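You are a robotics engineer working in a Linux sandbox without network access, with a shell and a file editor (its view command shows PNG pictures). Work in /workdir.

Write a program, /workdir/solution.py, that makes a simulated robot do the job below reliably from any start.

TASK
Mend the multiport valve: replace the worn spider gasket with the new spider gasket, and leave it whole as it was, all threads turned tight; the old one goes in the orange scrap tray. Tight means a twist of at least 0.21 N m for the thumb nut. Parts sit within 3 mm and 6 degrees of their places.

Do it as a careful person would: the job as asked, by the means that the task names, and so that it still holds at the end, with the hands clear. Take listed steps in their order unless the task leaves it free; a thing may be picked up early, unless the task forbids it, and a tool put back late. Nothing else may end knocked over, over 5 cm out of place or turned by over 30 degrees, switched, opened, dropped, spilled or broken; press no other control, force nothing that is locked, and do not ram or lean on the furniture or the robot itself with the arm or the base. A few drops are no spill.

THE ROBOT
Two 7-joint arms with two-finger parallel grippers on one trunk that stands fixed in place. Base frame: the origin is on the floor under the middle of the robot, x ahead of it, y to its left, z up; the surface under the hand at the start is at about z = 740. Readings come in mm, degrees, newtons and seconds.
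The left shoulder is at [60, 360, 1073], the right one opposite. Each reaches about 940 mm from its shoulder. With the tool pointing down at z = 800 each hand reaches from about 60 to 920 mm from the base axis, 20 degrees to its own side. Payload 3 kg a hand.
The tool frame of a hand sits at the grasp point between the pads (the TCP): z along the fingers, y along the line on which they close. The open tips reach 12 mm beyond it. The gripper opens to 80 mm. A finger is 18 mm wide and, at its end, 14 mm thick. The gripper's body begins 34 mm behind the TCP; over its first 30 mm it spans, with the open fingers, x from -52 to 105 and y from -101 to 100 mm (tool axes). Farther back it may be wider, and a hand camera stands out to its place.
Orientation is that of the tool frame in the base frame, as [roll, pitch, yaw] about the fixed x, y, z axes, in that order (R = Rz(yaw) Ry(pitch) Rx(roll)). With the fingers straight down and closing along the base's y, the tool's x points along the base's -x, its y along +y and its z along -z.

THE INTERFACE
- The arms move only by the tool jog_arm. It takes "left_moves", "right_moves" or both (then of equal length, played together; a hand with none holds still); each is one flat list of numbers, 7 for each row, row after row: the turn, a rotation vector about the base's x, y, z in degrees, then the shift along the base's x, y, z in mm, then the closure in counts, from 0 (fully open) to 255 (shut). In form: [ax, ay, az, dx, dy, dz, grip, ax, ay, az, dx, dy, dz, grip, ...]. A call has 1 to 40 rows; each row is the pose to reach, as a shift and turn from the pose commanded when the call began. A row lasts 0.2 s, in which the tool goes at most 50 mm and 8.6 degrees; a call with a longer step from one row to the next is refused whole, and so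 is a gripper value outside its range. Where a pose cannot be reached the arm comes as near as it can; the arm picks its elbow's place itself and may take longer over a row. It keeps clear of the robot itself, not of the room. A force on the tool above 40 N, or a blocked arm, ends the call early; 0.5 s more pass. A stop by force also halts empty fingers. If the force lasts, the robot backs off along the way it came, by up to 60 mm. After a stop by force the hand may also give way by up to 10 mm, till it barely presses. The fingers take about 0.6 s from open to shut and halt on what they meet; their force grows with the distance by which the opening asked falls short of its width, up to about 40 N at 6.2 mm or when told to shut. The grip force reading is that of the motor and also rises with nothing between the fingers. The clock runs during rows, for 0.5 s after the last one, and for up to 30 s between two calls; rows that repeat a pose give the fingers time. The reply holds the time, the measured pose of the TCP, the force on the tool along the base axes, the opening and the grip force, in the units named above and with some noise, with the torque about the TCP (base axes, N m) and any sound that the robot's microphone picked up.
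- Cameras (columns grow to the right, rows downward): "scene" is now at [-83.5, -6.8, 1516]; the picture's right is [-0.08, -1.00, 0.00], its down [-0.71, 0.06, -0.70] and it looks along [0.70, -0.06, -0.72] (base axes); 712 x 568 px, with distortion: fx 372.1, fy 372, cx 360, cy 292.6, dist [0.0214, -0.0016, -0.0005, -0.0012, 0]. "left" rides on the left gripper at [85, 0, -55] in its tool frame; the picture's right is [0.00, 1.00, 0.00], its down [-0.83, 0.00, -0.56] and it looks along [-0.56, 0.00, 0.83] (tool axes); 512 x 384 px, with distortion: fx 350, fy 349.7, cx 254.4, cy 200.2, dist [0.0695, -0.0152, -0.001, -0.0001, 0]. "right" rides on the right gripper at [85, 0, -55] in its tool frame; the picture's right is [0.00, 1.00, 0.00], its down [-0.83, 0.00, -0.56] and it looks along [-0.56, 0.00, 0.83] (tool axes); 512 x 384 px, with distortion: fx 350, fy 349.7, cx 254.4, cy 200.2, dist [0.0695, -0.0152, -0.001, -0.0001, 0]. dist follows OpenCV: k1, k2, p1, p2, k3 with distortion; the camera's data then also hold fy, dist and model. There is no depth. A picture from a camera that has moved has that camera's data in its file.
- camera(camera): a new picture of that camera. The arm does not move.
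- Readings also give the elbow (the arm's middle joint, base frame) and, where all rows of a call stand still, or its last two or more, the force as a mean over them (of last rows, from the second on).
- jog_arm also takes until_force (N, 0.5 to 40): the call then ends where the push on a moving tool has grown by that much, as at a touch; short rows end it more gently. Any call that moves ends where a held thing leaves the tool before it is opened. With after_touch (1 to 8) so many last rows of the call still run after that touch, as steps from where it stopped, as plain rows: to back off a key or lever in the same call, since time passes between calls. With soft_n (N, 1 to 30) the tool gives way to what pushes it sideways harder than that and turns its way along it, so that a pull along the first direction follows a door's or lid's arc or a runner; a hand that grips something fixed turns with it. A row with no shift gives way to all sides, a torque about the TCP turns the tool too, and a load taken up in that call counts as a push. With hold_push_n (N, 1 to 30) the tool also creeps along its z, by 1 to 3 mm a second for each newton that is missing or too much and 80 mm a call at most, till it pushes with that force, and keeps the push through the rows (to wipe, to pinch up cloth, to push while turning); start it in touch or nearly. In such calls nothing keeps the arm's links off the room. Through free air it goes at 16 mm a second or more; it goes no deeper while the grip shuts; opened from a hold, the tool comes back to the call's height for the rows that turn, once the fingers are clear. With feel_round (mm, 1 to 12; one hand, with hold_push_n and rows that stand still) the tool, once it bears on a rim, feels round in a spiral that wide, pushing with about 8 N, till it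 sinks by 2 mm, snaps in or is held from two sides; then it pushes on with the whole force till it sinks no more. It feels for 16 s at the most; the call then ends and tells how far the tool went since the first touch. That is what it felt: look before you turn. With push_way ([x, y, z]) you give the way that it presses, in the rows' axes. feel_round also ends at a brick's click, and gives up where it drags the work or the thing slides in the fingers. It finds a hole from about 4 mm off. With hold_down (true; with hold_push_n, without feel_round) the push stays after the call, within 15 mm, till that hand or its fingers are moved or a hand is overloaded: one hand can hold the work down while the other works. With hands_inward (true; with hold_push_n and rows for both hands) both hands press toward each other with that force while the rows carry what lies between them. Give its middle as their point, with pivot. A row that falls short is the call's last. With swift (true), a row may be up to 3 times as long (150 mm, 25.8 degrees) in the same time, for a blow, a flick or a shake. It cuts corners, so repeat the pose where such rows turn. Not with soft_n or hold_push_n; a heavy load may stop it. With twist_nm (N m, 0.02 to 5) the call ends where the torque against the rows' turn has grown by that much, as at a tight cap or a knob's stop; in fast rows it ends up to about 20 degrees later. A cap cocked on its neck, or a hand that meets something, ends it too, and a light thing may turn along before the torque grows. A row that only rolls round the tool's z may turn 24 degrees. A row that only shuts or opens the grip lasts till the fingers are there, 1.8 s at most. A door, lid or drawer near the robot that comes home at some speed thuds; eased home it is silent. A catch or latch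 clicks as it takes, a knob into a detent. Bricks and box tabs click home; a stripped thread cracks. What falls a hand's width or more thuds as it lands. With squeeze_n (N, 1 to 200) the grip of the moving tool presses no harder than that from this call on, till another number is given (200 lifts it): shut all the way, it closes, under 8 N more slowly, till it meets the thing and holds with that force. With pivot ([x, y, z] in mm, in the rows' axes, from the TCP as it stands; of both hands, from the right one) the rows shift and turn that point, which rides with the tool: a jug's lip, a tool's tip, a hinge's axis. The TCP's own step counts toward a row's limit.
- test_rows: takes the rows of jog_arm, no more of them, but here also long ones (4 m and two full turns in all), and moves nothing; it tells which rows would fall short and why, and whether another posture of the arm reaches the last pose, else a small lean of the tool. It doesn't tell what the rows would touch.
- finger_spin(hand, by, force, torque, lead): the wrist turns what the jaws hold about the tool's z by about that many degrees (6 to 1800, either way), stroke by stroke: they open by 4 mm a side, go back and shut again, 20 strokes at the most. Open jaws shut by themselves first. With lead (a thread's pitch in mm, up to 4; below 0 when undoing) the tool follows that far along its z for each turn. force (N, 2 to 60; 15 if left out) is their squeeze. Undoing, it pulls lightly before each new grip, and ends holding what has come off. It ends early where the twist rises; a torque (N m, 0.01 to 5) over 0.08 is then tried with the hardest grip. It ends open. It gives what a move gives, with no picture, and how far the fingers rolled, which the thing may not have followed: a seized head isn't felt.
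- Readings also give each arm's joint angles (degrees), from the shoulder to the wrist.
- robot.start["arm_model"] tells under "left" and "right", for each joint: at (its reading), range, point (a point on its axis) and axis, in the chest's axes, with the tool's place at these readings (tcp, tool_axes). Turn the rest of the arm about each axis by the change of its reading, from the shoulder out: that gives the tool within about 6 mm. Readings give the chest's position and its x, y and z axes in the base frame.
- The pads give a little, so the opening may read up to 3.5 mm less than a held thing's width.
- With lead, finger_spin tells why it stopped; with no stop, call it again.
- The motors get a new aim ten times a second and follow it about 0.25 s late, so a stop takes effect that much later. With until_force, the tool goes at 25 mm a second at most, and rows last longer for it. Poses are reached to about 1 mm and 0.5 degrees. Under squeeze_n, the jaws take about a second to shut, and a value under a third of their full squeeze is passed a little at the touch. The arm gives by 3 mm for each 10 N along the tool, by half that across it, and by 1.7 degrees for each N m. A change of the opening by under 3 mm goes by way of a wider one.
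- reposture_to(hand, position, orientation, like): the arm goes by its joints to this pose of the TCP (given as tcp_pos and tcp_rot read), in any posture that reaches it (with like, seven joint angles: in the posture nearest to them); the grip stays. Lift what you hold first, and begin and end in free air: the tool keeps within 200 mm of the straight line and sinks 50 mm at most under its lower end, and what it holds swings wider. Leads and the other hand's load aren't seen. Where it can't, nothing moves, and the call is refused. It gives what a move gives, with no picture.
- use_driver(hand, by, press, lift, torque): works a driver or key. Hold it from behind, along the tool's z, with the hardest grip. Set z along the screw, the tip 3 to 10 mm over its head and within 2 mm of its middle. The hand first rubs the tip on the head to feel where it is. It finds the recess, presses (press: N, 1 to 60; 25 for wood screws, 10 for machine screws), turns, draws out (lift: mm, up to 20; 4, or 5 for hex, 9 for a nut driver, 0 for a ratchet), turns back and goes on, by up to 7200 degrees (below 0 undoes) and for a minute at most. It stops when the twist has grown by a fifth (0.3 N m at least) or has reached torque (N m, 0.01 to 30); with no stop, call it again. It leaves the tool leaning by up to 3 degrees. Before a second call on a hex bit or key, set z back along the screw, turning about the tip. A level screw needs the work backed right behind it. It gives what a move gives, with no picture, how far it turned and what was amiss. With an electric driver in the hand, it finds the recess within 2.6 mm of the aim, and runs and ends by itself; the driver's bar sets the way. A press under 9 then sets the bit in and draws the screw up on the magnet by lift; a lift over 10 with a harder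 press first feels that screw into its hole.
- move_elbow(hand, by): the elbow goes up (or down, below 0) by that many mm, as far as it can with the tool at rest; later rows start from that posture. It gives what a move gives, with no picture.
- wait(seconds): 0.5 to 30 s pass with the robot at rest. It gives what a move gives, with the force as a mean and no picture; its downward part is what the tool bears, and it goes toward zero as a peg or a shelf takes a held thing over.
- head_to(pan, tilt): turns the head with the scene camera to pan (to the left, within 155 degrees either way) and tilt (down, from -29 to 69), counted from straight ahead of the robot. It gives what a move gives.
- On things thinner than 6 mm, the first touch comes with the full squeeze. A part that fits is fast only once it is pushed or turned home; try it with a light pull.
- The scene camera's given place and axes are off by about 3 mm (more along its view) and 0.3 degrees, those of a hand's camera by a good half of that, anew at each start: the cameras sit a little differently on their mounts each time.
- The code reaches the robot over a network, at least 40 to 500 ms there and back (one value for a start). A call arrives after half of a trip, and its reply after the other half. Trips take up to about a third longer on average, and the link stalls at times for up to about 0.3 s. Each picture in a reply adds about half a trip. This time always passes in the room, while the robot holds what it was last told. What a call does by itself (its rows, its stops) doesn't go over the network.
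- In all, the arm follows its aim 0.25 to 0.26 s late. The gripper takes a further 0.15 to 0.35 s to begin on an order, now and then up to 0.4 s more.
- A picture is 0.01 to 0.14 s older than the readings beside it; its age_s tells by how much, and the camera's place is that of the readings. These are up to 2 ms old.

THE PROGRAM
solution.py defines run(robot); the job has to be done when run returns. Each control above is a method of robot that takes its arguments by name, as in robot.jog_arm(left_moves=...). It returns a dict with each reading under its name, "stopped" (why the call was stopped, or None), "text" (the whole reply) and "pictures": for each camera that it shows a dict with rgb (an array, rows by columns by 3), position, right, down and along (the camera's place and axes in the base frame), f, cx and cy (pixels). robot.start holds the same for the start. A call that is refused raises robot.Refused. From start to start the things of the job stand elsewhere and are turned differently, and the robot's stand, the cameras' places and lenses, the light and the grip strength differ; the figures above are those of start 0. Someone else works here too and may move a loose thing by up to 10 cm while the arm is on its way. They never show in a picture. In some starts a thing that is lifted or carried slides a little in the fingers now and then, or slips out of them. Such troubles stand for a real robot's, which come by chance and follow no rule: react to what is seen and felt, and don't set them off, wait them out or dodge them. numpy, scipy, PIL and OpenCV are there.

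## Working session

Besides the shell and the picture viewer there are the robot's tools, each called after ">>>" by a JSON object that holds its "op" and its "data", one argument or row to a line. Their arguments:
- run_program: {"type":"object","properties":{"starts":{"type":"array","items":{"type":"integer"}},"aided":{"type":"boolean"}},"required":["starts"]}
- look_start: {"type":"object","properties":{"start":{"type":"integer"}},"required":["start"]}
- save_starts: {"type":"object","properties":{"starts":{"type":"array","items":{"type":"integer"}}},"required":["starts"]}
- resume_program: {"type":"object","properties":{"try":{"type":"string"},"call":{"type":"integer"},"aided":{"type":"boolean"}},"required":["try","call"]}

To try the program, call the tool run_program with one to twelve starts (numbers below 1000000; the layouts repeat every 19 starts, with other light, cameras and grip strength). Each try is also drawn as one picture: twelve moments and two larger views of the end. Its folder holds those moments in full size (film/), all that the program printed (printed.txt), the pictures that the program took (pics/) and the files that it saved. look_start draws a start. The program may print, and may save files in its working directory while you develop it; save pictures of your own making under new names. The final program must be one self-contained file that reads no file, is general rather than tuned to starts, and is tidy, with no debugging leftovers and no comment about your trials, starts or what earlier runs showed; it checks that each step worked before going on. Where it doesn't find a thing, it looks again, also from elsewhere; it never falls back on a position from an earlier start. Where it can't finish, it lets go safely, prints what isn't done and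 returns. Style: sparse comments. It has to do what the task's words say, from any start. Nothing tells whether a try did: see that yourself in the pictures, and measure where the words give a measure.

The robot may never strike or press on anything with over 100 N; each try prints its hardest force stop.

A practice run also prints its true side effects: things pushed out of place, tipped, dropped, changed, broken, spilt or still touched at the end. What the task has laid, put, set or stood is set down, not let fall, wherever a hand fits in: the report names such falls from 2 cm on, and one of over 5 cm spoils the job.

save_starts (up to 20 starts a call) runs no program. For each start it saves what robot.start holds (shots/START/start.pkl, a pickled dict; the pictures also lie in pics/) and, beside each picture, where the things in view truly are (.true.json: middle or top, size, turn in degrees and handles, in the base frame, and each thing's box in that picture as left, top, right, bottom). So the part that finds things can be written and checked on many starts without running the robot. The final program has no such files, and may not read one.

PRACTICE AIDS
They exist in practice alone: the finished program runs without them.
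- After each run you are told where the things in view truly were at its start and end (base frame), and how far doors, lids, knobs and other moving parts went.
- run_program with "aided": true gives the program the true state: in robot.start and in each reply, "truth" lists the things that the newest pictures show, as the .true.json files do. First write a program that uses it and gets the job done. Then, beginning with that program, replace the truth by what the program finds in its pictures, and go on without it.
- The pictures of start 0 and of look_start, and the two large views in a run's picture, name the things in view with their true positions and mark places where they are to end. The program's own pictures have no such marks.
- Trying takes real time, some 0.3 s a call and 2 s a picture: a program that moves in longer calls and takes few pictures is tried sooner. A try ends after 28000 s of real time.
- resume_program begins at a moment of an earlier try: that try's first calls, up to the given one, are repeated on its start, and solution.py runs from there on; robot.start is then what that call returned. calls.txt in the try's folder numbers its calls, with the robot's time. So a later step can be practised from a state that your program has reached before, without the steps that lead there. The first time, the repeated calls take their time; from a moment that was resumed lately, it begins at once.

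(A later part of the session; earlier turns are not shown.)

View /workdir/runs/030_start506/film.png

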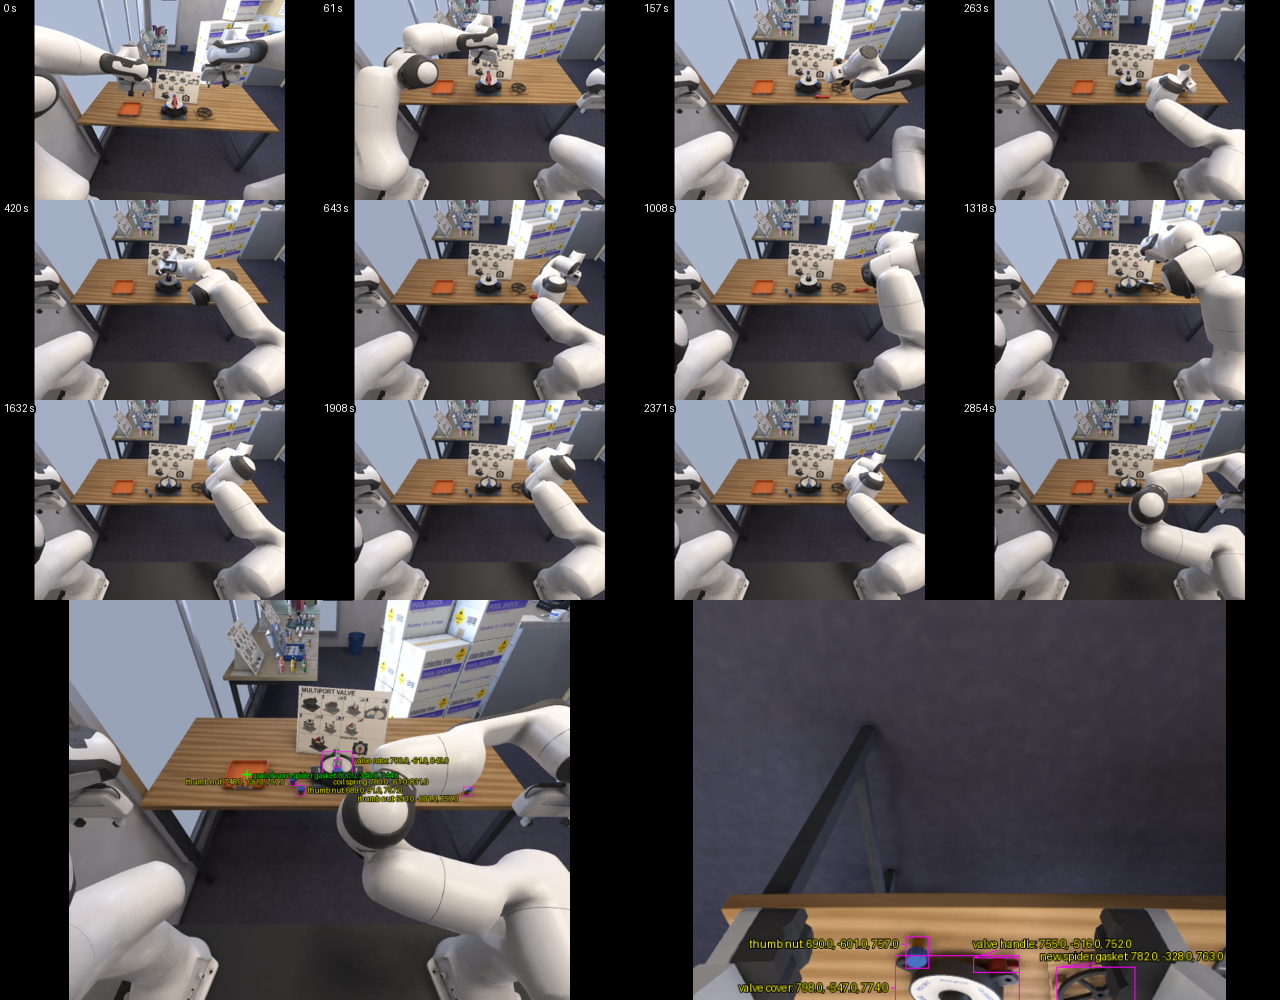

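View /workdir/runs/030_start507/film.png

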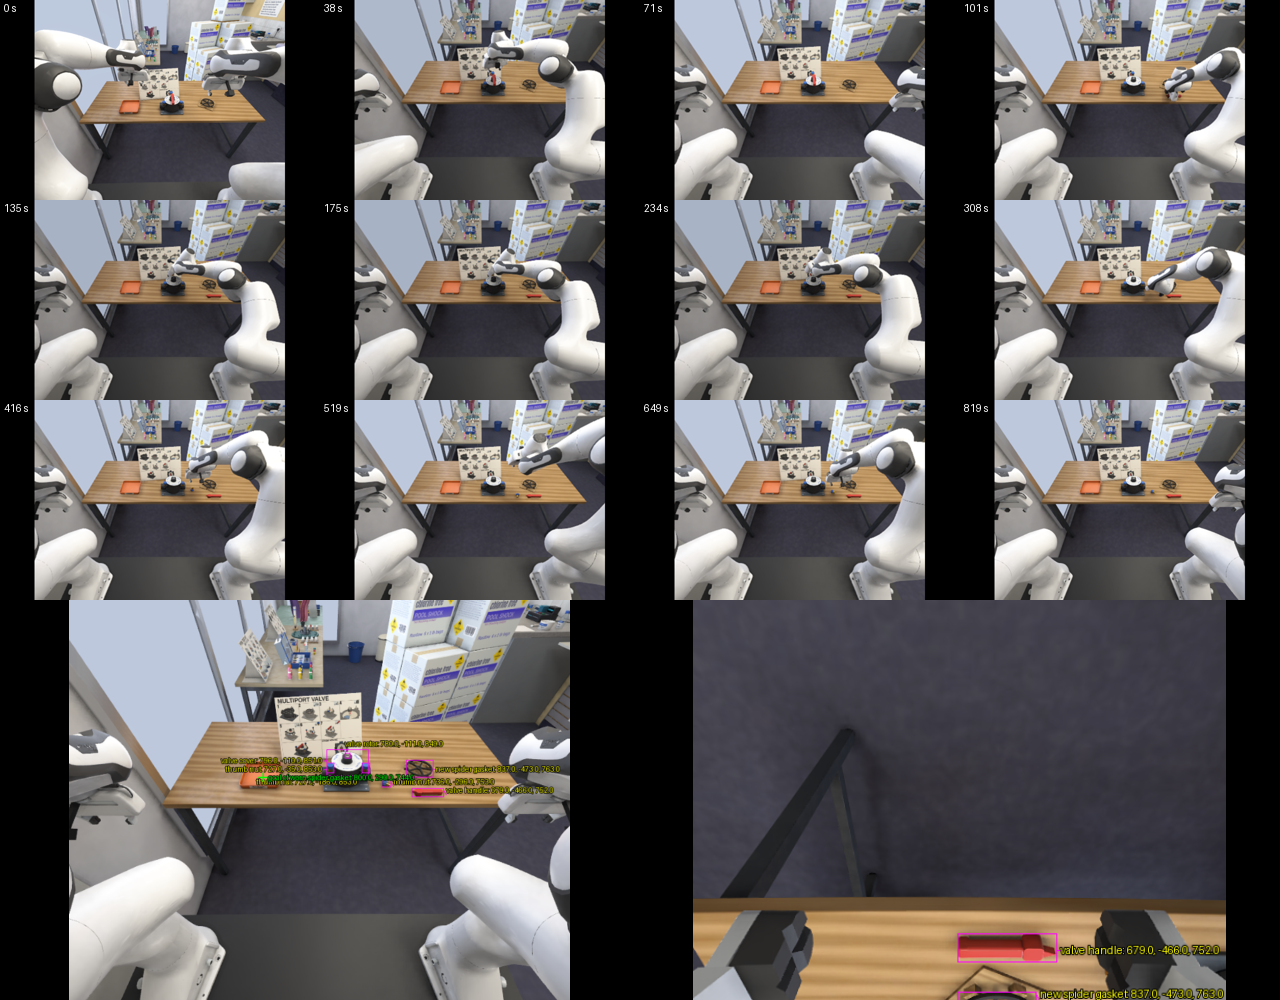

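```bash
cd /workdir; n=$(grep -n "has not come down" runs/030_start506/log.txt | head -1 | cut -d: -f1); sed -n "$((n-75)),$((n+25))p" runs/030_start506/log.txt | cut -c1-230
```

```text
#145 461.1 jog right_m=12,swift=True p[872.5 -59.8 867.7] r[179.8 -29.8 31.4] F[-5.3 -2.7 0.9] Mz-0.07 w28.4 g35.9 j7 -209.1
     >> right hand out of reach, approached as far as the arm can: row 11 (row 11: joint 3, 7 at its end (1 is at the shoulder); short by 2.0 mm and 8.0 degrees)
#146 462.9 jog right_m=4,swift=True p[873.3 -59.4 868.3] r[179.9 -29.8 30.2] F[-0.1 1.3 2.3] Mz0.01 w28.4 g36.0 j7 -207.5
#147 464.3 jog right_m=4,until_f=10 p[873.3 -59.4 868.3] r[179.9 -29.7 30.2] F[2.4 1.2 -8.3] Mz0.02 w28.4 g36.2 j7 -208.8
#148 465.8 jog right_m=1 p[873.3 -59.4 868.3] r[179.9 -29.7 30.2] F[-1.3 0.6 3.8] Mz0.04 w28.4 g35.9 j7 -208.8
#149 469.5 jog right_m=12,swift=True p[872.6 -59.8 867.2] r[180.0 -29.9 31.3] F[-5.0 -4.9 2.6] Mz0.0 w28.4 g35.7 j7 -209.2
     >> right hand out of reach, approached as far as the arm can: row 11 (row 11: joint 3, 7 at its end (1 is at the shoulder); short by 1.0 mm and 8.0 degrees)
#150 471.5 jog right_m=4,swift=True p[874.0 -58.8 866.9] r[-179.9 -29.8 29.9] F[1.6 2.2 0.0] Mz-0.03 w28.4 g35.9 j7 -207.2
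#151 473.1 jog right_m=4,until_f=10 p[874.0 -58.8 866.9] r[-179.9 -29.8 29.8] F[-2.8 0.6 0.3] Mz-0.03 w28.4 g35.7 j7 -208.6
     >> stopped in row 4 (right hand): the force on the tool changed by as much as was asked; the commanded pose now lies on the row's line, as far along as the tool got
#152 473.8 jog right_m=1 p[874.0 -58.8 866.9] r[-179.9 -29.9 29.8] F[12.7 3.1 0.3] Mz0.02 w28.4 g36.4 j7 -208.8
#153 477.4 jog right_m=12,swift=True p[872.6 -59.6 868.4] r[179.5 -29.9 31.6] F[-4.3 -0.8 0.2] Mz-0.03 w29.0 g36.4 j7 -209.1
     >> right hand out of reach, approached as far as the arm can: row 11 (row 11: joint 3, 7 at its end (1 is at the shoulder); short by 2.0 mm and 8.0 degrees)
#154 479.3 jog right_m=4,swift=True p[873.2 -59.4 867.9] r[-179.7 -29.7 29.9] F[-4.4 1.3 2.0] Mz0.0 w29.0 g35.5 j7 -207.3
#155 480.7 jog right_m=4,until_f=10 p[873.2 -59.4 867.9] r[-179.7 -29.5 29.9] F[-2.1 3.0 -7.5] Mz0.0 w29.0 g35.7 j7 -207.9
#156 481.4 jog right_m=1 p[873.2 -59.4 867.9] r[-179.7 -29.6 29.9] F[-0.5 3.4 0.4] Mz0.02 w29.0 g36.7 j7 -207.9
#157 485.2 jog right_m=12,swift=True p[873.0 -59.7 866.3] r[179.7 -29.7 31.3] F[-3.6 -3.0 -0.5] Mz0.03 w28.6 g35.4 j7 -209.1
     >> right hand out of reach, approached as far as the arm can: row 11 (row 11: joint 3, 7 at its end (1 is at the shoulder); short by 1.0 mm and 7.0 degrees)
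#158 487.2 jog right_m=4,swift=True p[873.8 -58.9 868.3] r[-179.7 -29.9 30.2] F[1.1 1.8 -0.1] Mz-0.01 w28.6 g35.9 j7 -208.0
#159 489.0 jog right_m=4,until_f=10 p[873.8 -58.9 868.3] r[-179.7 -29.8 30.2] F[0.5 0.8 -0.4] Mz0.03 w28.6 g35.5 j7 -208.0
     >> stopped in row 4 (right hand): the force on the tool changed by as much as was asked; the commanded pose now lies on the row's line, as far along as the tool got
#160 489.7 jog right_m=1 p[873.7 -58.9 868.3] r[-179.7 -29.9 30.2] F[6.8 3.2 -1.6] Mz0.0 w28.6 g35.6 j7 -208.2
#161 493.2 jog right_m=12,swift=True p[872.3 -59.7 867.2] r[179.6 -30.0 31.5] F[-1.7 0.7 -2.9] Mz0.03 w28.4 g36.0 j7 -209.4
     >> right hand out of reach, approached as far as the arm can: row 11 (row 11: joint 3, 7 at its end (1 is at the shoulder); short by 2.0 mm and 8.0 degrees)
#162 495.2 jog right_m=4,swift=True p[873.4 -59.4 868.1] r[-179.7 -29.9 29.8] F[1.4 2.4 0.5] Mz0.04 w28.4 g35.6 j7 -207.6
#163 497.0 jog right_m=4,until_f=10 p[873.5 -59.4 868.1] r[-179.7 -29.8 29.8] F[0.1 2.5 -0.6] Mz0.0 w28.4 g35.7 j7 -208.9
     >> stopped in row 4 (right hand): the force on the tool changed by as much as was asked; the commanded pose now lies on the row's line, as far along as the tool got
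#164 497.8 jog right_m=1 p[873.4 -59.4 868.1] r[-179.8 -29.8 29.8] F[2.3 5.2 -0.2] Mz-0.03 w28.4 g35.7 j7 -208.9
#165 501.5 jog right_m=12,swift=True p[872.0 -59.9 867.8] r[179.6 -29.8 31.1] F[-10.4 -0.8 1.8] Mz-0.01 w29.1 g36.1 j7 -208.3
     >> right hand out of reach, approached as far as the arm can: row 11 (row 11: joint 3, 7 at its end (1 is at the shoulder); short by 1.0 mm and 8.0 degrees)
#166 503.5 jog right_m=4,swift=True p[873.4 -59.3 867.1] r[-179.7 -30.0 30.3] F[-1.6 3.2 -0.3] Mz0.0 w29.1 g36.0 j7 -208.1
#167 504.9 jog right_m=4,until_f=10 p[873.3 -59.3 867.1] r[-179.7 -30.0 30.3] F[1.5 3.3 -0.9] Mz0.02 w29.1 g35.8 j7 -208.0
     >> stopped in row 4 (right hand): the force on the tool changed by as much as was asked; the commanded pose now lies on the row's line, as far along as the tool got
#168 505.7 jog right_m=1 p[873.3 -59.3 867.1] r[-179.7 -30.0 30.3] F[3.7 6.4 0.3] Mz-0.02 w29.1 g36.5 j7 -208.1
#169 509.4 jog right_m=12,swift=True p[872.5 -59.9 868.2] r[179.9 -29.9 30.9] F[-4.2 0.2 1.0] Mz0.01 w28.6 g36.1 j7 -208.8
     >> right hand out of reach, approached as far as the arm can: row 11 (row 11: joint 3, 7 at its end (1 is at the shoulder); short by 1.0 mm and 8.0 degrees)
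#170 511.2 jog right_m=4,swift=True p[873.0 -59.3 867.4] r[-179.9 -29.9 30.4] F[-1.3 2.3 0.2] Mz-0.02 w28.7 g35.9 j7 -208.1
#171 512.9 jog right_m=4,until_f=10 p[873.0 -59.3 867.4] r[-179.9 -29.8 30.4] F[1.4 3.1 -0.1] Mz-0.02 w28.7 g35.8 j7 -208.2
     >> stopped in row 4 (right hand): the force on the tool changed by as much as was asked; the commanded pose now lies on the row's line, as far along as the tool got
#172 513.7 jog right_m=1 p[872.9 -59.3 867.4] r[179.9 -29.9 30.6] F[-0.7 4.7 -0.2] Mz-0.02 w28.7 g36.1 j7 -208.4
#173 517.4 jog right_m=12,swift=True p[872.8 -59.6 868.6] r[179.7 -30.0 31.3] F[-7.6 0.6 1.9] Mz-0.01 w28.5 g36.0 j7 -208.7
     >> right hand out of reach, approached as far as the arm can: row 11 (row 11: joint 3, 7 at its end (1 is at the shoulder); short by 1.0 mm and 8.0 degrees)
#174 519.4 jog right_m=4,swift=True p[872.7 -59.7 867.5] r[-180.0 -30.0 30.3] F[-2.5 3.1 1.1] Mz-0.02 w28.6 g36.1 j7 -207.8
#175 520.7 jog right_m=4,until_f=10 p[872.7 -59.7 867.5] r[-180.0 -29.9 30.2] F[0.5 3.4 -7.3] Mz0.0 w28.6 g36.0 j7 -209.1
#176 521.5 jog right_m=1 p[872.7 -59.7 867.5] r[180.0 -30.0 30.2] F[-2.9 4.0 1.8] Mz0.0 w28.6 g36.0 j7 -209.1
#177 525.2 jog right_m=12,swift=True p[874.1 -59.1 866.1] r[179.8 -29.6 31.3] F[-2.3 3.1 0.3] Mz-0.04 w29.0 g36.0 j7 -208.6
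     >> right hand out of reach, approached as far as the arm can: row 11 (row 11: joint 3, 7 at its end (1 is at the shoulder); short by 1.0 mm and 7.0 degrees)
#178 527.2 jog right_m=4,swift=True p[872.5 -59.8 867.4] r[179.8 -30.1 30.4] F[-0.7 3.2 0.7] Mz-0.04 w28.9 g35.8 j7 -208.2
#179 528.9 jog right_m=4,until_f=10 p[872.5 -59.8 867.4] r[179.8 -30.0 30.4] F[0.4 1.0 -0.4] Mz0.01 w28.9 g36.2 j7 -208.1
     >> stopped in row 4 (right hand): the force on the tool changed by as much as was asked; the commanded pose now lies on the row's line, as far along as the tool got
#180 530.4 jog right_m=1 p[872.5 -59.8 867.4] r[179.8 -30.0 30.4] F[0.4 1.8 -0.4] Mz-0.04 w28.9 g36.4 j7 -208.2
#181 534.1 jog right_m=12,swift=True p[872.3 -60.0 868.5] r[179.9 -29.7 31.1] F[-3.6 -0.4 -0.5] Mz-0.01 w28.9 g35.5 j7 -208.7
     >> right hand out of reach, approached as far as the arm can: row 11 (row 11: joint 3, 7 at its end (1 is at the shoulder); short by 2.0 mm and 8.0 degrees)
#182 535.9 jog right_m=4,swift=True p[872.8 -59.4 868.1] r[179.9 -29.9 30.2] F[-1.0 1.1 -0.2] Mz0.06 w29.1 g35.3 j7 -207.6
#183 537.6 jog right_m=4,until_f=10 p[872.8 -59.5 868.1] r[179.9 -29.8 30.2] F[-1.5 0.5 0.4] Mz0.02 w29.1 g35.7 j7 -207.6
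     >> stopped in row 4 (right hand): the force on the tool changed by as much as was asked; the commanded pose now lies on the row's line, as far along as the tool got
#184 538.4 jog right_m=1 p[872.9 -59.5 868.1] r[180.0 -29.8 30.2] F[-6.4 1.2 -0.7] Mz0.0 w29.1 g35.4 j7 -207.6
#185 542.0 jog right_m=12,swift=True p[872.8 -59.7 868.7] r[179.7 -30.1 31.1] F[-10.2 -3.6 3.5] Mz-0.03 w28.4 g36.2 j7 -209.1
     >> right hand out of reach, approached as far as the arm can: row 11 (row 11: joint 3, 7 at its end (1 is at the shoulder); short by 2.0 mm and 8.0 degrees)
#186 543.8 jog right_m=4,swift=True p[874.6 -58.4 867.7] r[-179.9 -29.6 30.5] F[0.4 2.1 2.3] Mz0.0 w28.5 g35.5 j7 -207.9
#187 545.4 jog right_m=4,until_f=10 p[874.5 -58.4 867.7] r[-179.9 -29.5 30.5] F[0.5 1.9 0.2] Mz0.02 w28.5 g35.9 j7 -207.8
     >> stopped in row 4 (right hand): the force on the tool changed by as much as was asked; the commanded pose now lies on the row's line, as far along as the tool got
#188 546.2 jog right_m=1 p[874.5 -58.5 867.7] r[-179.9 -29.6 30.5] F[10.0 6.7 -1.5] Mz0.0 w28.5 g36.0 j7 -208.0
#189 549.9 jog right_m=12,swift=True p[872.4 -60.0 868.1] r[179.8 -29.5 31.0] F[-4.2 0.7 1.1] Mz0.01 w28.8 g35.8 j7 -208.2
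     >> right hand out of reach, approached as far as the arm can: row 11 (row 11: joint 3, 7 at its end (1 is at the shoulder); short by 2.0 mm and 8.0 degrees)
#190 551.8 jog right_m=4,swift=True p[872.8 -60.3 868.1] r[-179.9 -30.3 29.9] F[-2.0 1.0 -0.6] Mz0.0 w28.7 g35.9 j7 -208.0
#191 553.2 jog right_m=4,until_f=10 p[873.3 -60.7 873.9] r[-179.9 -30.3 29.9] F[1.2 -0.4 0.5] Mz0.02 w28.7 g36.8 j7 -207.9
#192 554.4 jog right_m=3,until_f=15 p[873.2 -61.1 888.2] r[-179.9 -30.3 29.9] F[-0.1 -0.5 0.0] Mz0.01 w28.7 g35.4 j7 -207.7
== set_down
#193 559.6 jog right_m=27 p[684.7 -217.8 825.0] r[179.4 -30.1 0.4] F[-0.3 0.6 -0.7] Mz-0.02 w28.7 g36.5 j7 -205.5
     >> right hand out of reach, approached as far as the arm can: row 23 (row 23: joint 3, 7 at its end (1 is at the shoulder); short by 13.0 mm and 1.0 degrees)
#194 559.6 cam camera=right
-- regard thumb nut 1 slide [-0.72 -0.36 -1.01] [-0.    0.02 -0.  ] q [0.68 0.58 0.65 0.65 0.62 0.   0.58 0.65]  | est-true [-0.42  0.5   1.5 ] dyaw -7.9 true [684.0, -218.0, 817.0] yaw 8.0 tilt 1
#195 561.4 jog right_m=21,until_f=3.5 p[684.9 -217.3 812.1] r[179.5 -29.6 -0.2] F[-0.2 -0.3 -0.8] Mz-0.04 w28.7 g35.6 j7 -208.6
     >> right hand out of reach, approached as far as the arm can: row 4 (row 4: joint 3, 7 at its end (1 is at the shoulder); short by 7.0 mm and 1.0 degrees)
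!! MISHAP in set_down the thumb nut 1 has not come down where it should
PRINT Trouble: the thumb nut 1 has not come down where it should.
== free_hand
== lay
#196 test_rows right hand would fall short: row 2, 3, 4, 5, 6 (row 2: joint 3, 7 at its end (1 is at the shoulder); short by 132.0 mm and 5.0 degrees; another posture of the arm reaches the last pose)
#197 test_rows every row is in reach
-- option right (11, (array([ 760.76, -661.45,  763.79]), np.float64(119.99999999999997), np.float64(-29.981607496474737)), False)
#198 571.9 jog right_m=40 p[759.4 -661.9 807.4] r[179.9 -29.9 -59.8] F[0.0 0.8 -1.8] Mz-0.01 w28.7 g35.8 j7 -163.0
#199 573.0 jog right_m=3 p[759.7 -661.4 788.2] r[179.9 -29.8 -59.8] F[-0.7 0.2 -0.4] Mz-0.01 w28.7 g35.7 j7 -162.7
#200 576.5 jog right_m=20,until_f=3.5 p[761.7 -661.8 764.6] r[179.9 -29.8 -59.8] F[0.5 -0.4 0.6] Mz0.0 w28.7 g35.6 j7 -161.8
     >> stopped in row 15 (right hand): the force on the tool changed by as much as was asked; the commanded pose now lies on the row's line, as far along as the tool got
#201 577.9 jog right_m=2 p[761.7 -661.6 764.6] r[179.9 -29.8 -59.8] F[0.7 -0.4 0.0] Mz-0.02 w40.9 g0.1 j7 -161.8
#202 579.3 jog right_m=4 p[761.2 -661.9 797.6] r[179.9 -29.8 -59.8] F[-0.1 -0.5 0.9] Mz-0.02 w40.9 g0.1 j7 -162.5
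== rescue thumb nut 1
== find thumb nut 1
#203 581.7 jog right_m=9 p[746.3 -651.9 1029.6] r[179.8 -30.1 -23.3] F[0.0 0.1 -0.2] Mz0.04 w79.9 g0.0 j7 -208.5
#204 581.7 cam camera=right
-- sightings [ 763. -659.  757.] t3 q1.00; [ 761. -659.  754.] t9 q1.00; [ 767. -656.  743.] t40 q0.77; [ 757. -664.  744.] t43 q0.76; [ 755. -655.  745.] t49 q0.75;
#205 593.9 jog right_m=33 p[732.6 -645.6 877.0] r[-179.9 0.1 157.1] F[-0.2 -0.1 0.2] Mz0.01 w79.9 g0.0 j7 -27.6
#206 593.9 cam camera=right
   pair [ 762.61 -661.25  756.66] tilt 1 q 0.87
   pair [ 762.54 -661.25  756.76] tilt 1 q 0.87
   pair [ 769.   -657.77  761.05] tilt 50 q 0.48
   pair [ 762.23 -665.54  757.04] tilt 26 q 0.60
   pair [ 760.96 -661.11  757.84] tilt 6 q 0.81
   pair [ 762.55 -661.25  756.75] tilt 1 q 0.87
```

```bash
cd /workdir; n=$(grep -n "landed on something" runs/030_start507/log.txt | head -1 | cut -d: -f1); sed -n "$((n-12)),$((n+45))p" runs/030_start507/log.txt | grep -v pair | cut -c1-230; ls start0/pics shots | head -30
```

```text
#187 610.6 jog right_m=6 p[792.7 -466.3 911.3] r[-179.7 -0.3 171.8] F[0.9 0.3 -0.8] Mz-0.04 w80.1 g0.1 j7 3.1
#188 610.6 cam camera=right
-- spot new gasket [ 835.43 -473.09  760.77] yaw 39.8 tilt 0.1 q [0.98 0.23 0.19 0.21]
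-- lies_at thumb nut 1 False [-164.15  182.71  -93.76] yaw 0.0 tilt 72.2 q 0.21  | est-true [-1.84 -0.72  1.73] dyaw -0.8 true [736.0, -296.0, 753.0] yaw 254.0 tilt 74
-- lies_at thumb nut 1 False [0. 0. 0.] yaw 0.0 tilt 72.2 q 0.21  | est-true [-1.84 -0.72  1.73] dyaw -0.8 true [736.0, -296.0, 753.0] yaw 254.0 tilt 74
#189 test_rows every row is in reach
-- option right (-42, (array([ 735.48, -290.18,  756.88]), np.float64(87.20690553057932), np.float64(-27.519453544095718)), (49, np.float64(45.00000000000001)))
#190 618.9 jog right_m=25 p[735.5 -289.8 797.4] r[-179.7 -27.5 -93.0] F[-0.7 -0.5 0.2] Mz0.03 w49.0 g0.1 j7 -49.7
#191 619.8 jog right_m=2 p[735.4 -289.6 795.7] r[-179.7 -27.5 -92.9] F[-0.7 -0.1 0.0] Mz-0.01 w49.0 g0.0 j7 -49.6
#192 620.8 jog right_m=2 p[736.0 -290.7 796.6] r[179.8 -27.5 -92.7] F[-0.2 -0.1 -0.1] Mz0.02 w49.0 g0.1 j7 -50.3
#193 622.2 jog right_m=10,until_f=5 p[735.9 -290.4 786.2] r[179.8 -27.5 -92.7] F[0.5 1.3 0.0] Mz0.01 w49.0 g0.0 j7 -49.9
     >> stopped in row 4 (right hand): the force on the tool changed by as much as was asked; the commanded pose now lies on the row's line, as far along as the tool got
!! MISHAP in rescue the fingers have landed on something at the thumb nut 1
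PRINT Trouble: the fingers have landed on something at the thumb nut 1.
== free_hand
#194 623.6 jog right_m=2 p[736.0 -289.9 786.0] r[179.7 -27.3 -92.7] F[0.3 -2.8 0.0] Mz0.03 w63.0 g0.2 j7 -50.0
#195 624.7 jog right_m=3 p[735.7 -290.4 816.3] r[179.7 -27.5 -92.6] F[-0.4 -0.2 -0.8] Mz-0.01 w63.0 g0.0 j7 -51.1
== rescue thumb nut 1
== find thumb nut 1
#196 630.8 jog right_m=27 p[711.6 -314.5 1029.5] r[179.8 -29.9 4.2] F[-0.2 0.1 0.2] Mz-0.01 w80.0 g0.0 j7 -159.1
#197 630.8 cam camera=right
-- sightings [ 726. -186.  855.] t1 q0.99; [ 726. -186.  854.] t1 q0.99; [ 727. -188.  858.] t2 q0.99; [ 734. -296.  752.] t72 q0.98; [ 734. -296.  748.] t71 q0.98;
#198 649.3 jog right_m=33 p[701.7 -299.4 871.4] r[179.8 -0.1 -174.5] F[-0.7 0.0 0.7] Mz-0.02 w80.0 g0.0 j7 6.4
#199 649.3 cam camera=right
-- found thumb nut 1 [ 730.92 -312.46  749.84] yaw 81.8 tilt 72.3 axis [0.19 0.93 0.3 ]  | est-true [-1.89 -0.57  2.  ] dyaw 7.8 true [736.0, -296.0, 753.0] yaw 254.0 tilt 74
#200 651.5 jog right_m=6 p[633.8 -425.3 891.2] r[-179.8 0.1 173.4] F[-0.8 0.5 0.1] Mz0.03 w80.0 g0.1 j7 4.1
#201 651.5 cam camera=right
-- spot handle [ 678.43 -431.61  740.15] yaw 90.3 tilt 0.0 q [0.94 0.32 0.28 0.57]
#202 655.8 jog right_m=6 p[791.3 -466.6 911.4] r[-179.9 -0.1 171.7] F[0.2 -0.1 0.8] Mz0.0 w80.0 g0.1 j7 3.2
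#203 655.8 cam camera=right
-- spot new gasket [ 835.48 -473.16  760.89] yaw 39.8 tilt 0.1 q [0.98 0.21 0.2  0.21]
-- lies_at thumb nut 1 False [-219.35  110.35  -93.46] yaw -0.0 tilt 72.3 q 0.21  | est-true [-1.89 -0.57  2.  ] dyaw 7.8 true [736.0, -296.0, 753.0] yaw 254.0 tilt 74
-- lies_at thumb nut 1 False [0. 0. 0.] yaw -0.0 tilt 72.3 q 0.21  | est-true [-1.89 -0.57  2.  ] dyaw 7.8 true [736.0, -296.0, 753.0] yaw 254.0 tilt 74
#204 test_rows every row is in reach
-- option right (-42, (array([ 720.58, -287.9 ,  757.12]), np.float64(81.81645571972666), np.float64(-36.45626833478599)), (79, np.float64(36.0)))
#205 663.8 jog right_m=28 p[721.8 -288.7 835.6] r[179.6 -36.0 -98.0] F[-0.9 -0.9 1.3] Mz0.03 w80.0 g0.1 j7 -44.5
     >> stopped in row 27 (right hand): the force on the tool passed its limit at 40 N (the readings are from after the stop); the commanded pose is now the measured one
!! MISHAP in rescue the right hand has met something on its way
PRINT Trouble: the right hand has met something on its way.
== free_hand
#206 664.7 jog right_m=2 p[721.9 -288.7 836.0] r[179.7 -36.2 -98.0] F[-1.6 -1.9 1.0] Mz0.03 w80.0 g0.1 j7 -44.4
#207 665.9 jog right_m=3 p[722.1 -288.0 867.3] r[179.7 -36.3 -98.1] F[-0.2 -0.4 -0.1] Mz0.0 w80.0 g0.1 j7 -45.9
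== rescue thumb nut 1
== find thumb nut 1
#208 672.2 jog right_m=28 p[713.3 -313.7 1029.9] r[-179.9 -30.4 4.1] F[-0.1 0.6 -0.4] Mz0.03 w80.0 g0.0 j7 -159.5
#209 672.2 cam camera=right
-- sightings [ 734. -296.  748.] t71 q0.99; [ 734. -296.  752.] t72 q0.99; [ 734. -296.  751.] t71 q0.98; [ 727. -187.  856.] t1 q0.98; [ 727. -188.  857.] t2 q0.98;
#210 694.0 jog right_m=33 p[701.3 -297.8 868.2] r[179.9 -0.3 -174.7] F[0.1 -0.6 -0.4] Mz-0.02 w80.0 g0.1 j7 6.5
#211 694.0 cam camera=right
shots:
0
1
10
11
12
13
14
15
16
17
18
2
3
4
5
6
7
8
9

start0/pics:
000_left.json
000_left.png
000_right.json
000_right.png
000_scene.json
000_scene.png
```

```bash
cd /workdir; grep -v "pair\|sightings\|lies_at" runs/030_start506/log.txt | sed -n 40,175p | cut -c1-200; grep -c "joint 3" runs/0{27,28,29,30}*/log.txt | grep -v ":0"
```

```text
-- reach_for handle [780.5  -60.31 877.79] yaw 0.0 tilt 3.0 q [0.21 0.2 ]  | est-true [-0.08 -0.31  0.89] dyaw 0.0 true [744.0, -60.0, 887.0] yaw 0.0 tilt 3
== take handle
#31 85.5 jog right_m=2 p[777.9 -60.6 892.1] r[-179.6 3.0 180.0] F[2.1 -0.1 1.4] Mz0.0 w25.3 g36.2 j7 27.1
#32 87.0 jog right_m=5,until_f=15 p[777.5 -61.0 915.4] r[-179.6 3.0 180.0] F[0.5 -0.5 -0.8] Mz-0.01 w25.3 g35.6 j7 26.9
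== set_down
** FUMBLE handle row 11 of 32 at [ 726.09 -217.8   868.  ] {}
#33 92.4 jog right_m=19 p[724.9 -218.8 867.1] r[-179.7 1.8 -139.4] F[0.0 0.1 0.8] Mz0.02 w0.0 g28.1 j7 -21.7
     >> heard: thud
!! MISHAP in set_down the handle has slipped out
PRINT Trouble: the handle has slipped out.
== free_hand
#34 93.6 jog right_m=2 p[724.9 -218.8 867.1] r[-179.7 1.8 -139.4] F[-0.1 -0.4 -0.7] Mz0.02 w14.1 g0.0 j7 -21.7
#35 94.8 jog right_m=3 p[725.6 -218.2 899.3] r[-179.7 1.8 -139.4] F[-0.1 -0.1 -0.7] Mz0.05 w14.1 g0.0 j7 -22.2
== rescue handle
== find handle
#36 101.4 jog right_m=30 p[706.9 -222.1 1029.9] r[179.9 -30.1 12.1] F[-0.5 -0.2 -0.8] Mz0.03 w79.7 g0.2 j7 -159.5
#37 101.4 cam camera=right
#38 124.3 jog right_m=34 p[624.1 -186.5 897.4] r[-179.8 -0.2 -162.8] F[-0.2 -0.5 -0.3] Mz0.02 w79.7 g0.0 j7 7.5
#39 124.3 cam camera=right
#40 128.8 jog right_m=16 p[643.2 -124.9 854.7] r[-179.8 11.8 127.3] F[0.2 0.7 0.6] Mz0.0 w79.7 g0.0 j7 92.4
#41 128.8 cam camera=right
#42 134.4 jog right_m=23 p[674.5 -248.8 930.5] r[-179.8 0.1 -92.9] F[-0.2 0.0 -0.6] Mz0.0 w79.7 g0.1 j7 -65.8
#43 134.4 cam camera=right
#44 137.8 jog right_m=11 p[750.2 -199.3 931.3] r[180.0 -0.1 -23.1] F[-0.3 -0.2 0.2] Mz-0.03 w79.7 g0.0 j7 -128.1
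#45 137.8 cam camera=right
#46 140.5 jog right_m=8 p[876.0 -223.1 1029.9] r[180.0 -30.1 9.8] F[0.2 0.5 0.2] Mz-0.04 w79.7 g0.1 j7 -159.8
#47 140.5 cam camera=right
#48 157.4 jog right_m=10 p[537.2 -223.8 1028.3] r[-179.9 -30.2 15.9] F[-0.1 0.9 0.5] Mz0.02 w79.7 g0.0 j7 -145.8
#49 157.4 cam camera=right
#50 181.7 jog right_m=35 p[626.4 -188.1 896.1] r[-179.8 0.0 -163.0] F[-0.4 0.6 0.4] Mz0.0 w79.7 g0.2 j7 -35.9
#51 181.7 cam camera=right
-- found handle [ 684.17 -130.79  737.84] yaw 89.0 tilt 17.0 axis [-0.29 -0.02  0.96]  | est-true [ 1.23 -0.96 -3.41] dyaw 88.0 true [679.0, -166.0, 752.0] yaw 1.0 tilt 90
#52 184.4 jog right_m=7 p[736.1 -330.4 909.5] r[-179.7 0.1 -177.4] F[-0.6 -0.2 -0.2] Mz-0.01 w79.7 g0.2 j7 -30.5
#53 184.4 cam camera=right
-- spot new gasket [ 782.42 -326.61  760.82] yaw 10.2 tilt 0.1 q [0.99 0.19 0.21 0.2 ]
#54 test_rows every row is in reach
-- option right (-19, (array([ 679.09, -200.99,  753.31]), np.float64(88.96289755905835), np.float64(1.248827581420508)), (53, np.float64(7.016709298534876e-15)))
#55 190.0 jog right_m=16 p[678.7 -200.4 785.8] r[-179.9 1.0 -91.2] F[-0.1 -0.4 0.1] Mz-0.01 w53.0 g0.1 j7 -108.4
#56 191.0 jog right_m=2 p[678.7 -201.9 788.5] r[-179.9 1.6 -90.7] F[0.5 0.5 -1.1] Mz0.01 w53.0 g0.0 j7 -109.3
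#57 191.9 jog right_m=2 p[678.9 -201.0 787.5] r[-179.8 1.0 -91.2] F[0.7 -0.6 -0.4] Mz-0.02 w53.0 g0.1 j7 -108.4
#58 194.3 jog right_m=9,until_f=5 p[679.0 -201.1 753.4] r[-179.9 1.1 -91.2] F[-0.3 -0.1 1.0] Mz-0.02 w53.0 g0.0 j7 -109.3
#59 196.3 jog right_m=2 p[679.0 -201.1 753.7] r[-179.8 1.1 -91.2] F[-0.5 -0.4 0.2] Mz0.0 w19.6 g36.2 j7 -109.3
#60 197.9 jog right_m=5,until_f=15 p[678.1 -201.1 777.1] r[-179.8 1.0 -91.2] F[0.3 -0.3 -0.4] Mz-0.02 w19.6 g36.3 j7 -108.8
== lay
#61 test_rows every row is in reach
-- option right (27, (array([ 727.5 , -552.35,  757.66]), np.float64(-15.0), np.float64(7.016709298534876e-15)), False)
** FUMBLE handle row 1 of 30 at [ 679.09 -200.99  885.46] {}
#62 202.4 jog right_m=9 p[679.5 -203.2 886.1] r[-179.9 1.1 -91.2] F[-0.4 0.0 -0.6] Mz-0.01 w0.1 g24.7 j7 -105.4
!! MISHAP in lay the handle has slipped out
PRINT Trouble: the handle has slipped out.
== free_hand
#63 203.8 jog right_m=2 p[679.5 -203.2 886.1] r[-179.9 1.1 -91.2] F[-0.7 0.3 -0.5] Mz-0.03 w14.2 g0.1 j7 -105.4
#64 204.9 jog right_m=3 p[677.5 -201.3 916.1] r[-179.9 1.1 -91.2] F[-0.2 -0.5 0.9] Mz-0.02 w14.2 g0.0 j7 -104.1
== rescue handle
== find handle
#65 210.8 jog right_m=26 p[662.6 -139.6 1030.1] r[-179.7 -30.2 20.0] F[0.6 -0.4 -0.1] Mz-0.01 w79.9 g0.0 j7 -203.2
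#66 210.8 cam camera=right
#67 234.5 jog right_m=37 p[607.7 -193.5 845.2] r[179.9 23.8 -163.6] F[0.3 0.0 0.5] Mz0.0 w79.9 g0.0 j7 -61.6
#68 234.5 cam camera=right
#69 239.0 jog right_m=17 p[611.4 -80.5 865.7] r[179.9 24.2 126.7] F[0.0 0.5 0.8] Mz0.0 w79.9 g0.1 j7 53.2
#70 239.0 cam camera=right
-- found handle [ 649.34 -155.44  739.46] yaw 152.8 tilt 7.0 axis [0.1  0.07 0.99]  | est-true [ 1.42 -1.21 -2.67] dyaw -179.2 true [681.0, -170.0, 752.0] yaw -28.0 tilt 180
#71 242.3 jog right_m=12 p[735.2 -329.9 910.2] r[-179.9 0.0 -177.5] F[-0.1 0.2 -0.5] Mz-0.01 w79.9 g0.0 j7 -30.1
#72 242.3 cam camera=right
-- spot new gasket [ 782.39 -326.63  761.28] yaw 10.3 tilt 0.2 q [0.99 0.2  0.22 0.21]
#73 test_rows every row is in reach
-- option right (-18, (array([ 650.79, -154.43,  755.36]), np.float64(-27.152320884924094), np.float64(23.850778902349592)), (53, np.float64(27.00000000000001)))
#74 246.6 jog right_m=11 p[649.6 -153.5 790.6] r[179.7 23.7 152.6] F[-0.1 -0.5 -0.7] Mz0.01 w53.2 g0.1 j7 10.1
#75 247.5 jog right_m=2 p[651.3 -154.7 787.3] r[-179.8 23.9 152.8] F[-0.2 0.1 0.1] Mz0.02 w53.2 g0.1 j7 10.4
#76 248.5 jog right_m=2 p[650.4 -154.7 787.3] r[-179.8 23.9 152.8] F[-0.1 0.5 0.5] Mz-0.03 w53.2 g0.1 j7 10.3
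#77 250.9 jog right_m=9,until_f=5 p[650.4 -155.9 754.9] r[-179.9 24.0 152.8] F[0.4 0.3 1.6] Mz0.0 w52.7 g0.1 j7 9.7
#78 252.4 jog right_m=2 p[650.1 -156.3 754.9] r[-180.0 23.9 153.1] F[-0.9 1.1 3.3] Mz0.04 w25.5 g35.9 j7 8.7
#79 254.1 jog right_m=5,until_f=15 p[649.6 -155.8 776.5] r[-180.0 23.9 153.1] F[-0.3 -0.4 0.1] Mz-0.01 w25.5 g36.4 j7 9.2
== lay
#80 test_rows every row is in reach
-- option right (9, (array([ 742.33, -529.12,  756.28]), np.float64(-59.99999999999999), np.float64(27.000000000000004)), False)
#81 262.7 jog right_m=33 p[742.7 -529.8 780.1] r[-180.0 26.9 120.3] F[0.2 -0.4 -0.3] Mz0.04 w25.5 g36.2 j7 16.8
#82 266.2 jog right_m=20,until_f=3.5 p[742.6 -530.2 755.9] r[-180.0 26.8 120.3] F[0.0 -0.5 -0.3] Mz0.04 w25.5 g35.9 j7 17.2
     >> stopped in row 14 (right hand): the force on the tool changed by as much as was asked; the commanded pose now lies on the row's line, as far along as the tool got
#83 267.5 jog right_m=2 p[742.0 -530.3 756.3] r[-180.0 26.8 120.3] F[0.2 -0.6 0.3] Mz0.0 w44.5 g0.0 j7 17.1
#84 268.9 jog right_m=4 p[742.5 -529.7 786.3] r[-180.0 26.8 120.3] F[0.2 0.0 0.0] Mz0.02 w44.5 g0.1 j7 16.7
== find handle
#85 277.7 jog right_m=40 p[727.1 -525.7 1009.8] r[-179.9 -22.1 -14.0] F[-0.6 0.6 0.5] Mz0.01 w79.6 g0.1 j7 -205.8
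#86 278.8 jog right_m=3 p[725.5 -525.5 1028.6] r[-179.8 -29.5 -14.1] F[-0.1 -0.1 -0.6] Mz0.02 w79.6 g0.1 j7 -209.4
#87 278.8 cam camera=right
#88 292.8 jog right_m=33 p[728.3 -550.9 866.1] r[-179.7 0.4 163.9] F[0.0 -0.6 0.8] Mz-0.01 w79.6 g0.2 j7 -30.6
#89 292.8 cam camera=right
-- found handle [ 742.29 -529.17  738.6 ] yaw 121.2 tilt 3.8 axis [ 0.05 -0.04  1.  ]  | est-true [ 2.48 -1.44 -3.72] dyaw -179.8 true [759.0, -559.0, 752.0] yaw -59.0 tilt 180
#90 295.8 jog right_m=8 p[738.4 -329.7 911.5] r[-179.9 0.2 -177.5] F[-0.4 0.1 -0.3] Mz-0.04 w79.6 g0.1 j7 -30.5
#91 295.8 cam camera=right
-- spot new gasket [ 782.21 -326.51  761.05] yaw 10.3 tilt 0.2 q [0.99 0.19 0.2  0.21]
== take_off handle
-- vacancy handle [ 680.51 -430.29  740.29] yaw 90.0 tilt 0.0
#92 301.4 jog right_m=7 p[697.5 -517.2 889.4] r[-179.9 0.3 165.9] F[0.6 -0.7 0.4] Mz0.03 w79.6 g0.1 j7 -33.1
#93 301.4 cam camera=right
-- spot handle [ 741.94 -530.31  740.33] yaw 120.1 tilt 0.0 q [0.61 0.41 0.49 0.33]
-- locate handle [ 741.94 -530.31  740.33] yaw 120.1 tilt 0.0  | est-true [ 0.97 -2.47  0.35] dyaw 179.1 true [759.0, -559.0, 752.0] yaw -59.0 tilt 180
#94 309.2 jog right_m=21 p[742.0 -529.7 786.1] r[-179.9 0.2 -60.3] F[0.0 -0.2 -0.3] Mz-0.01 w44.6 g0.1 j7 -161.5
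#95 309.2 cam camera=right
#96 310.4 jog right_m=2 p[740.0 -528.2 786.1] r[-179.9 0.2 -59.3] F[-0.3 -0.4 0.2] Mz-0.02 w44.6 g0.2 j7 -162.6
#97 311.3 jog right_m=2 p[739.7 -528.6 785.0] r[-179.9 0.3 -59.3] F[0.6 0.5 0.3] Mz0.02 w44.6 g0.1 j7 -162.6
#98 313.6 jog right_m=8,until_f=5 p[740.2 -528.6 752.9] r[-180.0 0.3 -58.8] F[-0.3 0.3 0.2] Mz0.0 w44.6 g0.1 j7 -163.7
-- reach_for handle [ 740.36 -527.98  739.28] yaw 120.8 tilt 0.2 q [0.54 0.58]  | est-true [-0.19  0.06 -0.83] dyaw 179.8 true [759.0, -559.0, 752.0] yaw -59.0 tilt 180
== take handle
#99 315.0 jog right_m=2 p[740.4 -528.3 753.4] r[-180.0 0.3 -58.8] F[0.0 -0.2 0.5] Mz-0.02 w25.4 g35.9 j7 -163.7
#100 316.4 jog right_m=4,until_f=15 p[740.6 -527.9 772.9] r[179.9 0.3 -58.8] F[-0.1 0.4 -1.6] Mz0.0 w25.4 g35.7 j7 -163.5
== set_down
#101 319.0 jog right_m=10 p[678.7 -430.8 779.0] r[179.8 -0.2 -89.8] F[0.0 -0.6 -1.1] Mz0.01 w25.4 g36.4 j7 -133.2
#102 319.0 cam camera=right
-- regard handle slide [ 1.01 -0.49  1.47] [-0.    0.45 -0.25] q [1.   1.   1.   1.   0.77 1.   1.   1.  ]  | est-true [ 0.46  0.16 -2.56] dyaw 179.5 true [679.0, -468.0, 778.0] yaw -89.0 tilt 180
#103 322.3 jog right_m=13,until_f=3.5 p[680.6 -430.6 753.4] r[179.8 0.3 -89.8] F[0.2 0.8 0.6] Mz0.01 w25.4 g36.5 j7 -133.8
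     >> stopped in row 12 (right hand): the force on the tool changed by as much as was asked; the commanded pose now lies on the row's line, as far along as the tool got
#104 323.7 jog right_m=2 p[679.7 -429.4 753.3] r[179.8 0.3 -89.8] F[0.2 0.9 0.4] Mz-0.02 w44.7 g0.1 j7 -133.8
#105 325.1 jog right_m=4 p[679.4 -429.9 787.0] r[179.9 0.3 -89.8] F[-0.8 0.5 -0.4] Mz0.04 w44.7 g0.1 j7 -133.1
== CHECKPOINT 1 call 105
== take_off thumb nut 1
-- vacancy thumb nut 1 [ 680.51 -220.29  740.29] yaw -180.0 tilt 0.0
#106 333.7 jog right_m=35 p[871.7 -60.4 899.9] r[-180.0 -29.9 29.9] F[0.7 0.6 -0.8] Mz-0.01 w40.8 g0.2 j7 -209.6
#107 334.7 jog right_m=2 p[872.7 -59.6 899.1] r[-180.0 -29.9 29.9] F[0.2 -0.5 -0.3] Mz-0.01 w40.8 g0.1 j7 -209.4
#108 335.6 jog right_m=2 p[872.7 -60.6 899.3] r[-180.0 -29.9 29.9] F[1.3 0.4 0.8] Mz-0.05 w40.8 g0.1 j7 -208.4
#109 338.0 jog right_m=9,until_f=5 p[873.2 -59.3 867.9] r[-180.0 -29.9 29.9] F[0.0 0.6 0.0] Mz0.0 w40.8 g0.1 j7 -208.9
-- reach_for thumb nut 1 [872.5 -60.3 843.3] yaw -150.0 tilt 0.0 q [1. 1.]  | est-true [ 0.5 -0.3  7.3] dyaw 0.0 true [872.0, -60.0, 853.0] yaw 0.0 tilt 0
== take thumb nut 1
#110 339.4 jog right_m=2 p[873.0 -59.6 867.4] r[-179.6 -30.1 29.8] F[-0.2 1.4 0.0] Mz0.01 w28.9 g35.6 j7 -209.3
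== unscrew thumb nut 1
#111 342.9 jog right_m=12,swift=True p[872.3 -59.9 866.1] r[179.8 -29.7 31.4] F[-5.4 -4.2 -0.1] Mz-0.01 w28.4 g36.1 j7 -209.3
     >> right hand out of reach, approached as far as the arm can: row 11 (row 11: joint 3, 7 at its end (1 is at the shoulder); short by 2.0 mm and 8.0 degrees)
#112 346.5 jog right_m=12,swift=True p[873.1 -59.3 867.2] r[179.8 -29.6 31.3] F[-6.2 -2.9 -0.2] Mz-0.03 w28.3 g36.1 j7 -208.8
     >> right hand out of reach, approached as far as the arm can: row 11 (row 11: joint 3, 7 at its end (1 is at the shoulder); short by 1.0 mm and 7.0 degrees)
#113 350.2 jog right_m=12,swift=True p[872.8 -59.5 868.7] r[179.9 -29.6 31.3] F[-10.9 -5.5 1.9] Mz-0.02 w28.8 g35.4 j7 -209.2
     >> right hand out of reach, approached as far as the arm can: row 11 (row 11: joint 3, 7 at its end (1 is at the shoulder); short by 2.0 mm and 8.0 degrees)
#114 353.9 jog right_m=12,swift=True p[874.3 -58.5 867.9] r[179.8 -30.1 31.3] F[-8.6 -4.0 2.4] Mz-0.02 w28.8 g36.0 j7 -208.8
     >> right hand out of reach, approached as far as the arm can: row 11 (row 11: joint 3, 7 at its end (1 is at the shoulder); short by 1.0 mm and 8.0 degrees)
#115 358.0 jog right_m=12,swift=True p[873.3 -59.4 866.9] r[179.9 -29.8 31.6] F[-7.6 -5.1 0.6] Mz0.02 w27.9 g35.8 j7 -209.3
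     >> right hand out of reach, approached as far as the arm can: row 11 (row 11: joint 3, 7 at its end (1 is at the shoulder); short by 1.0 mm and 8.0 degrees)
#116 361.6 jog right_m=12,swift=True p[873.8 -58.8 867.9] r[179.6 -29.8 31.2] F[-3.7 -1.9 0.0] Mz-0.06 w28.4 g35.8 j7 -208.4
runs/030_start505/log.txt:6
runs/030_start506/log.txt:46
```

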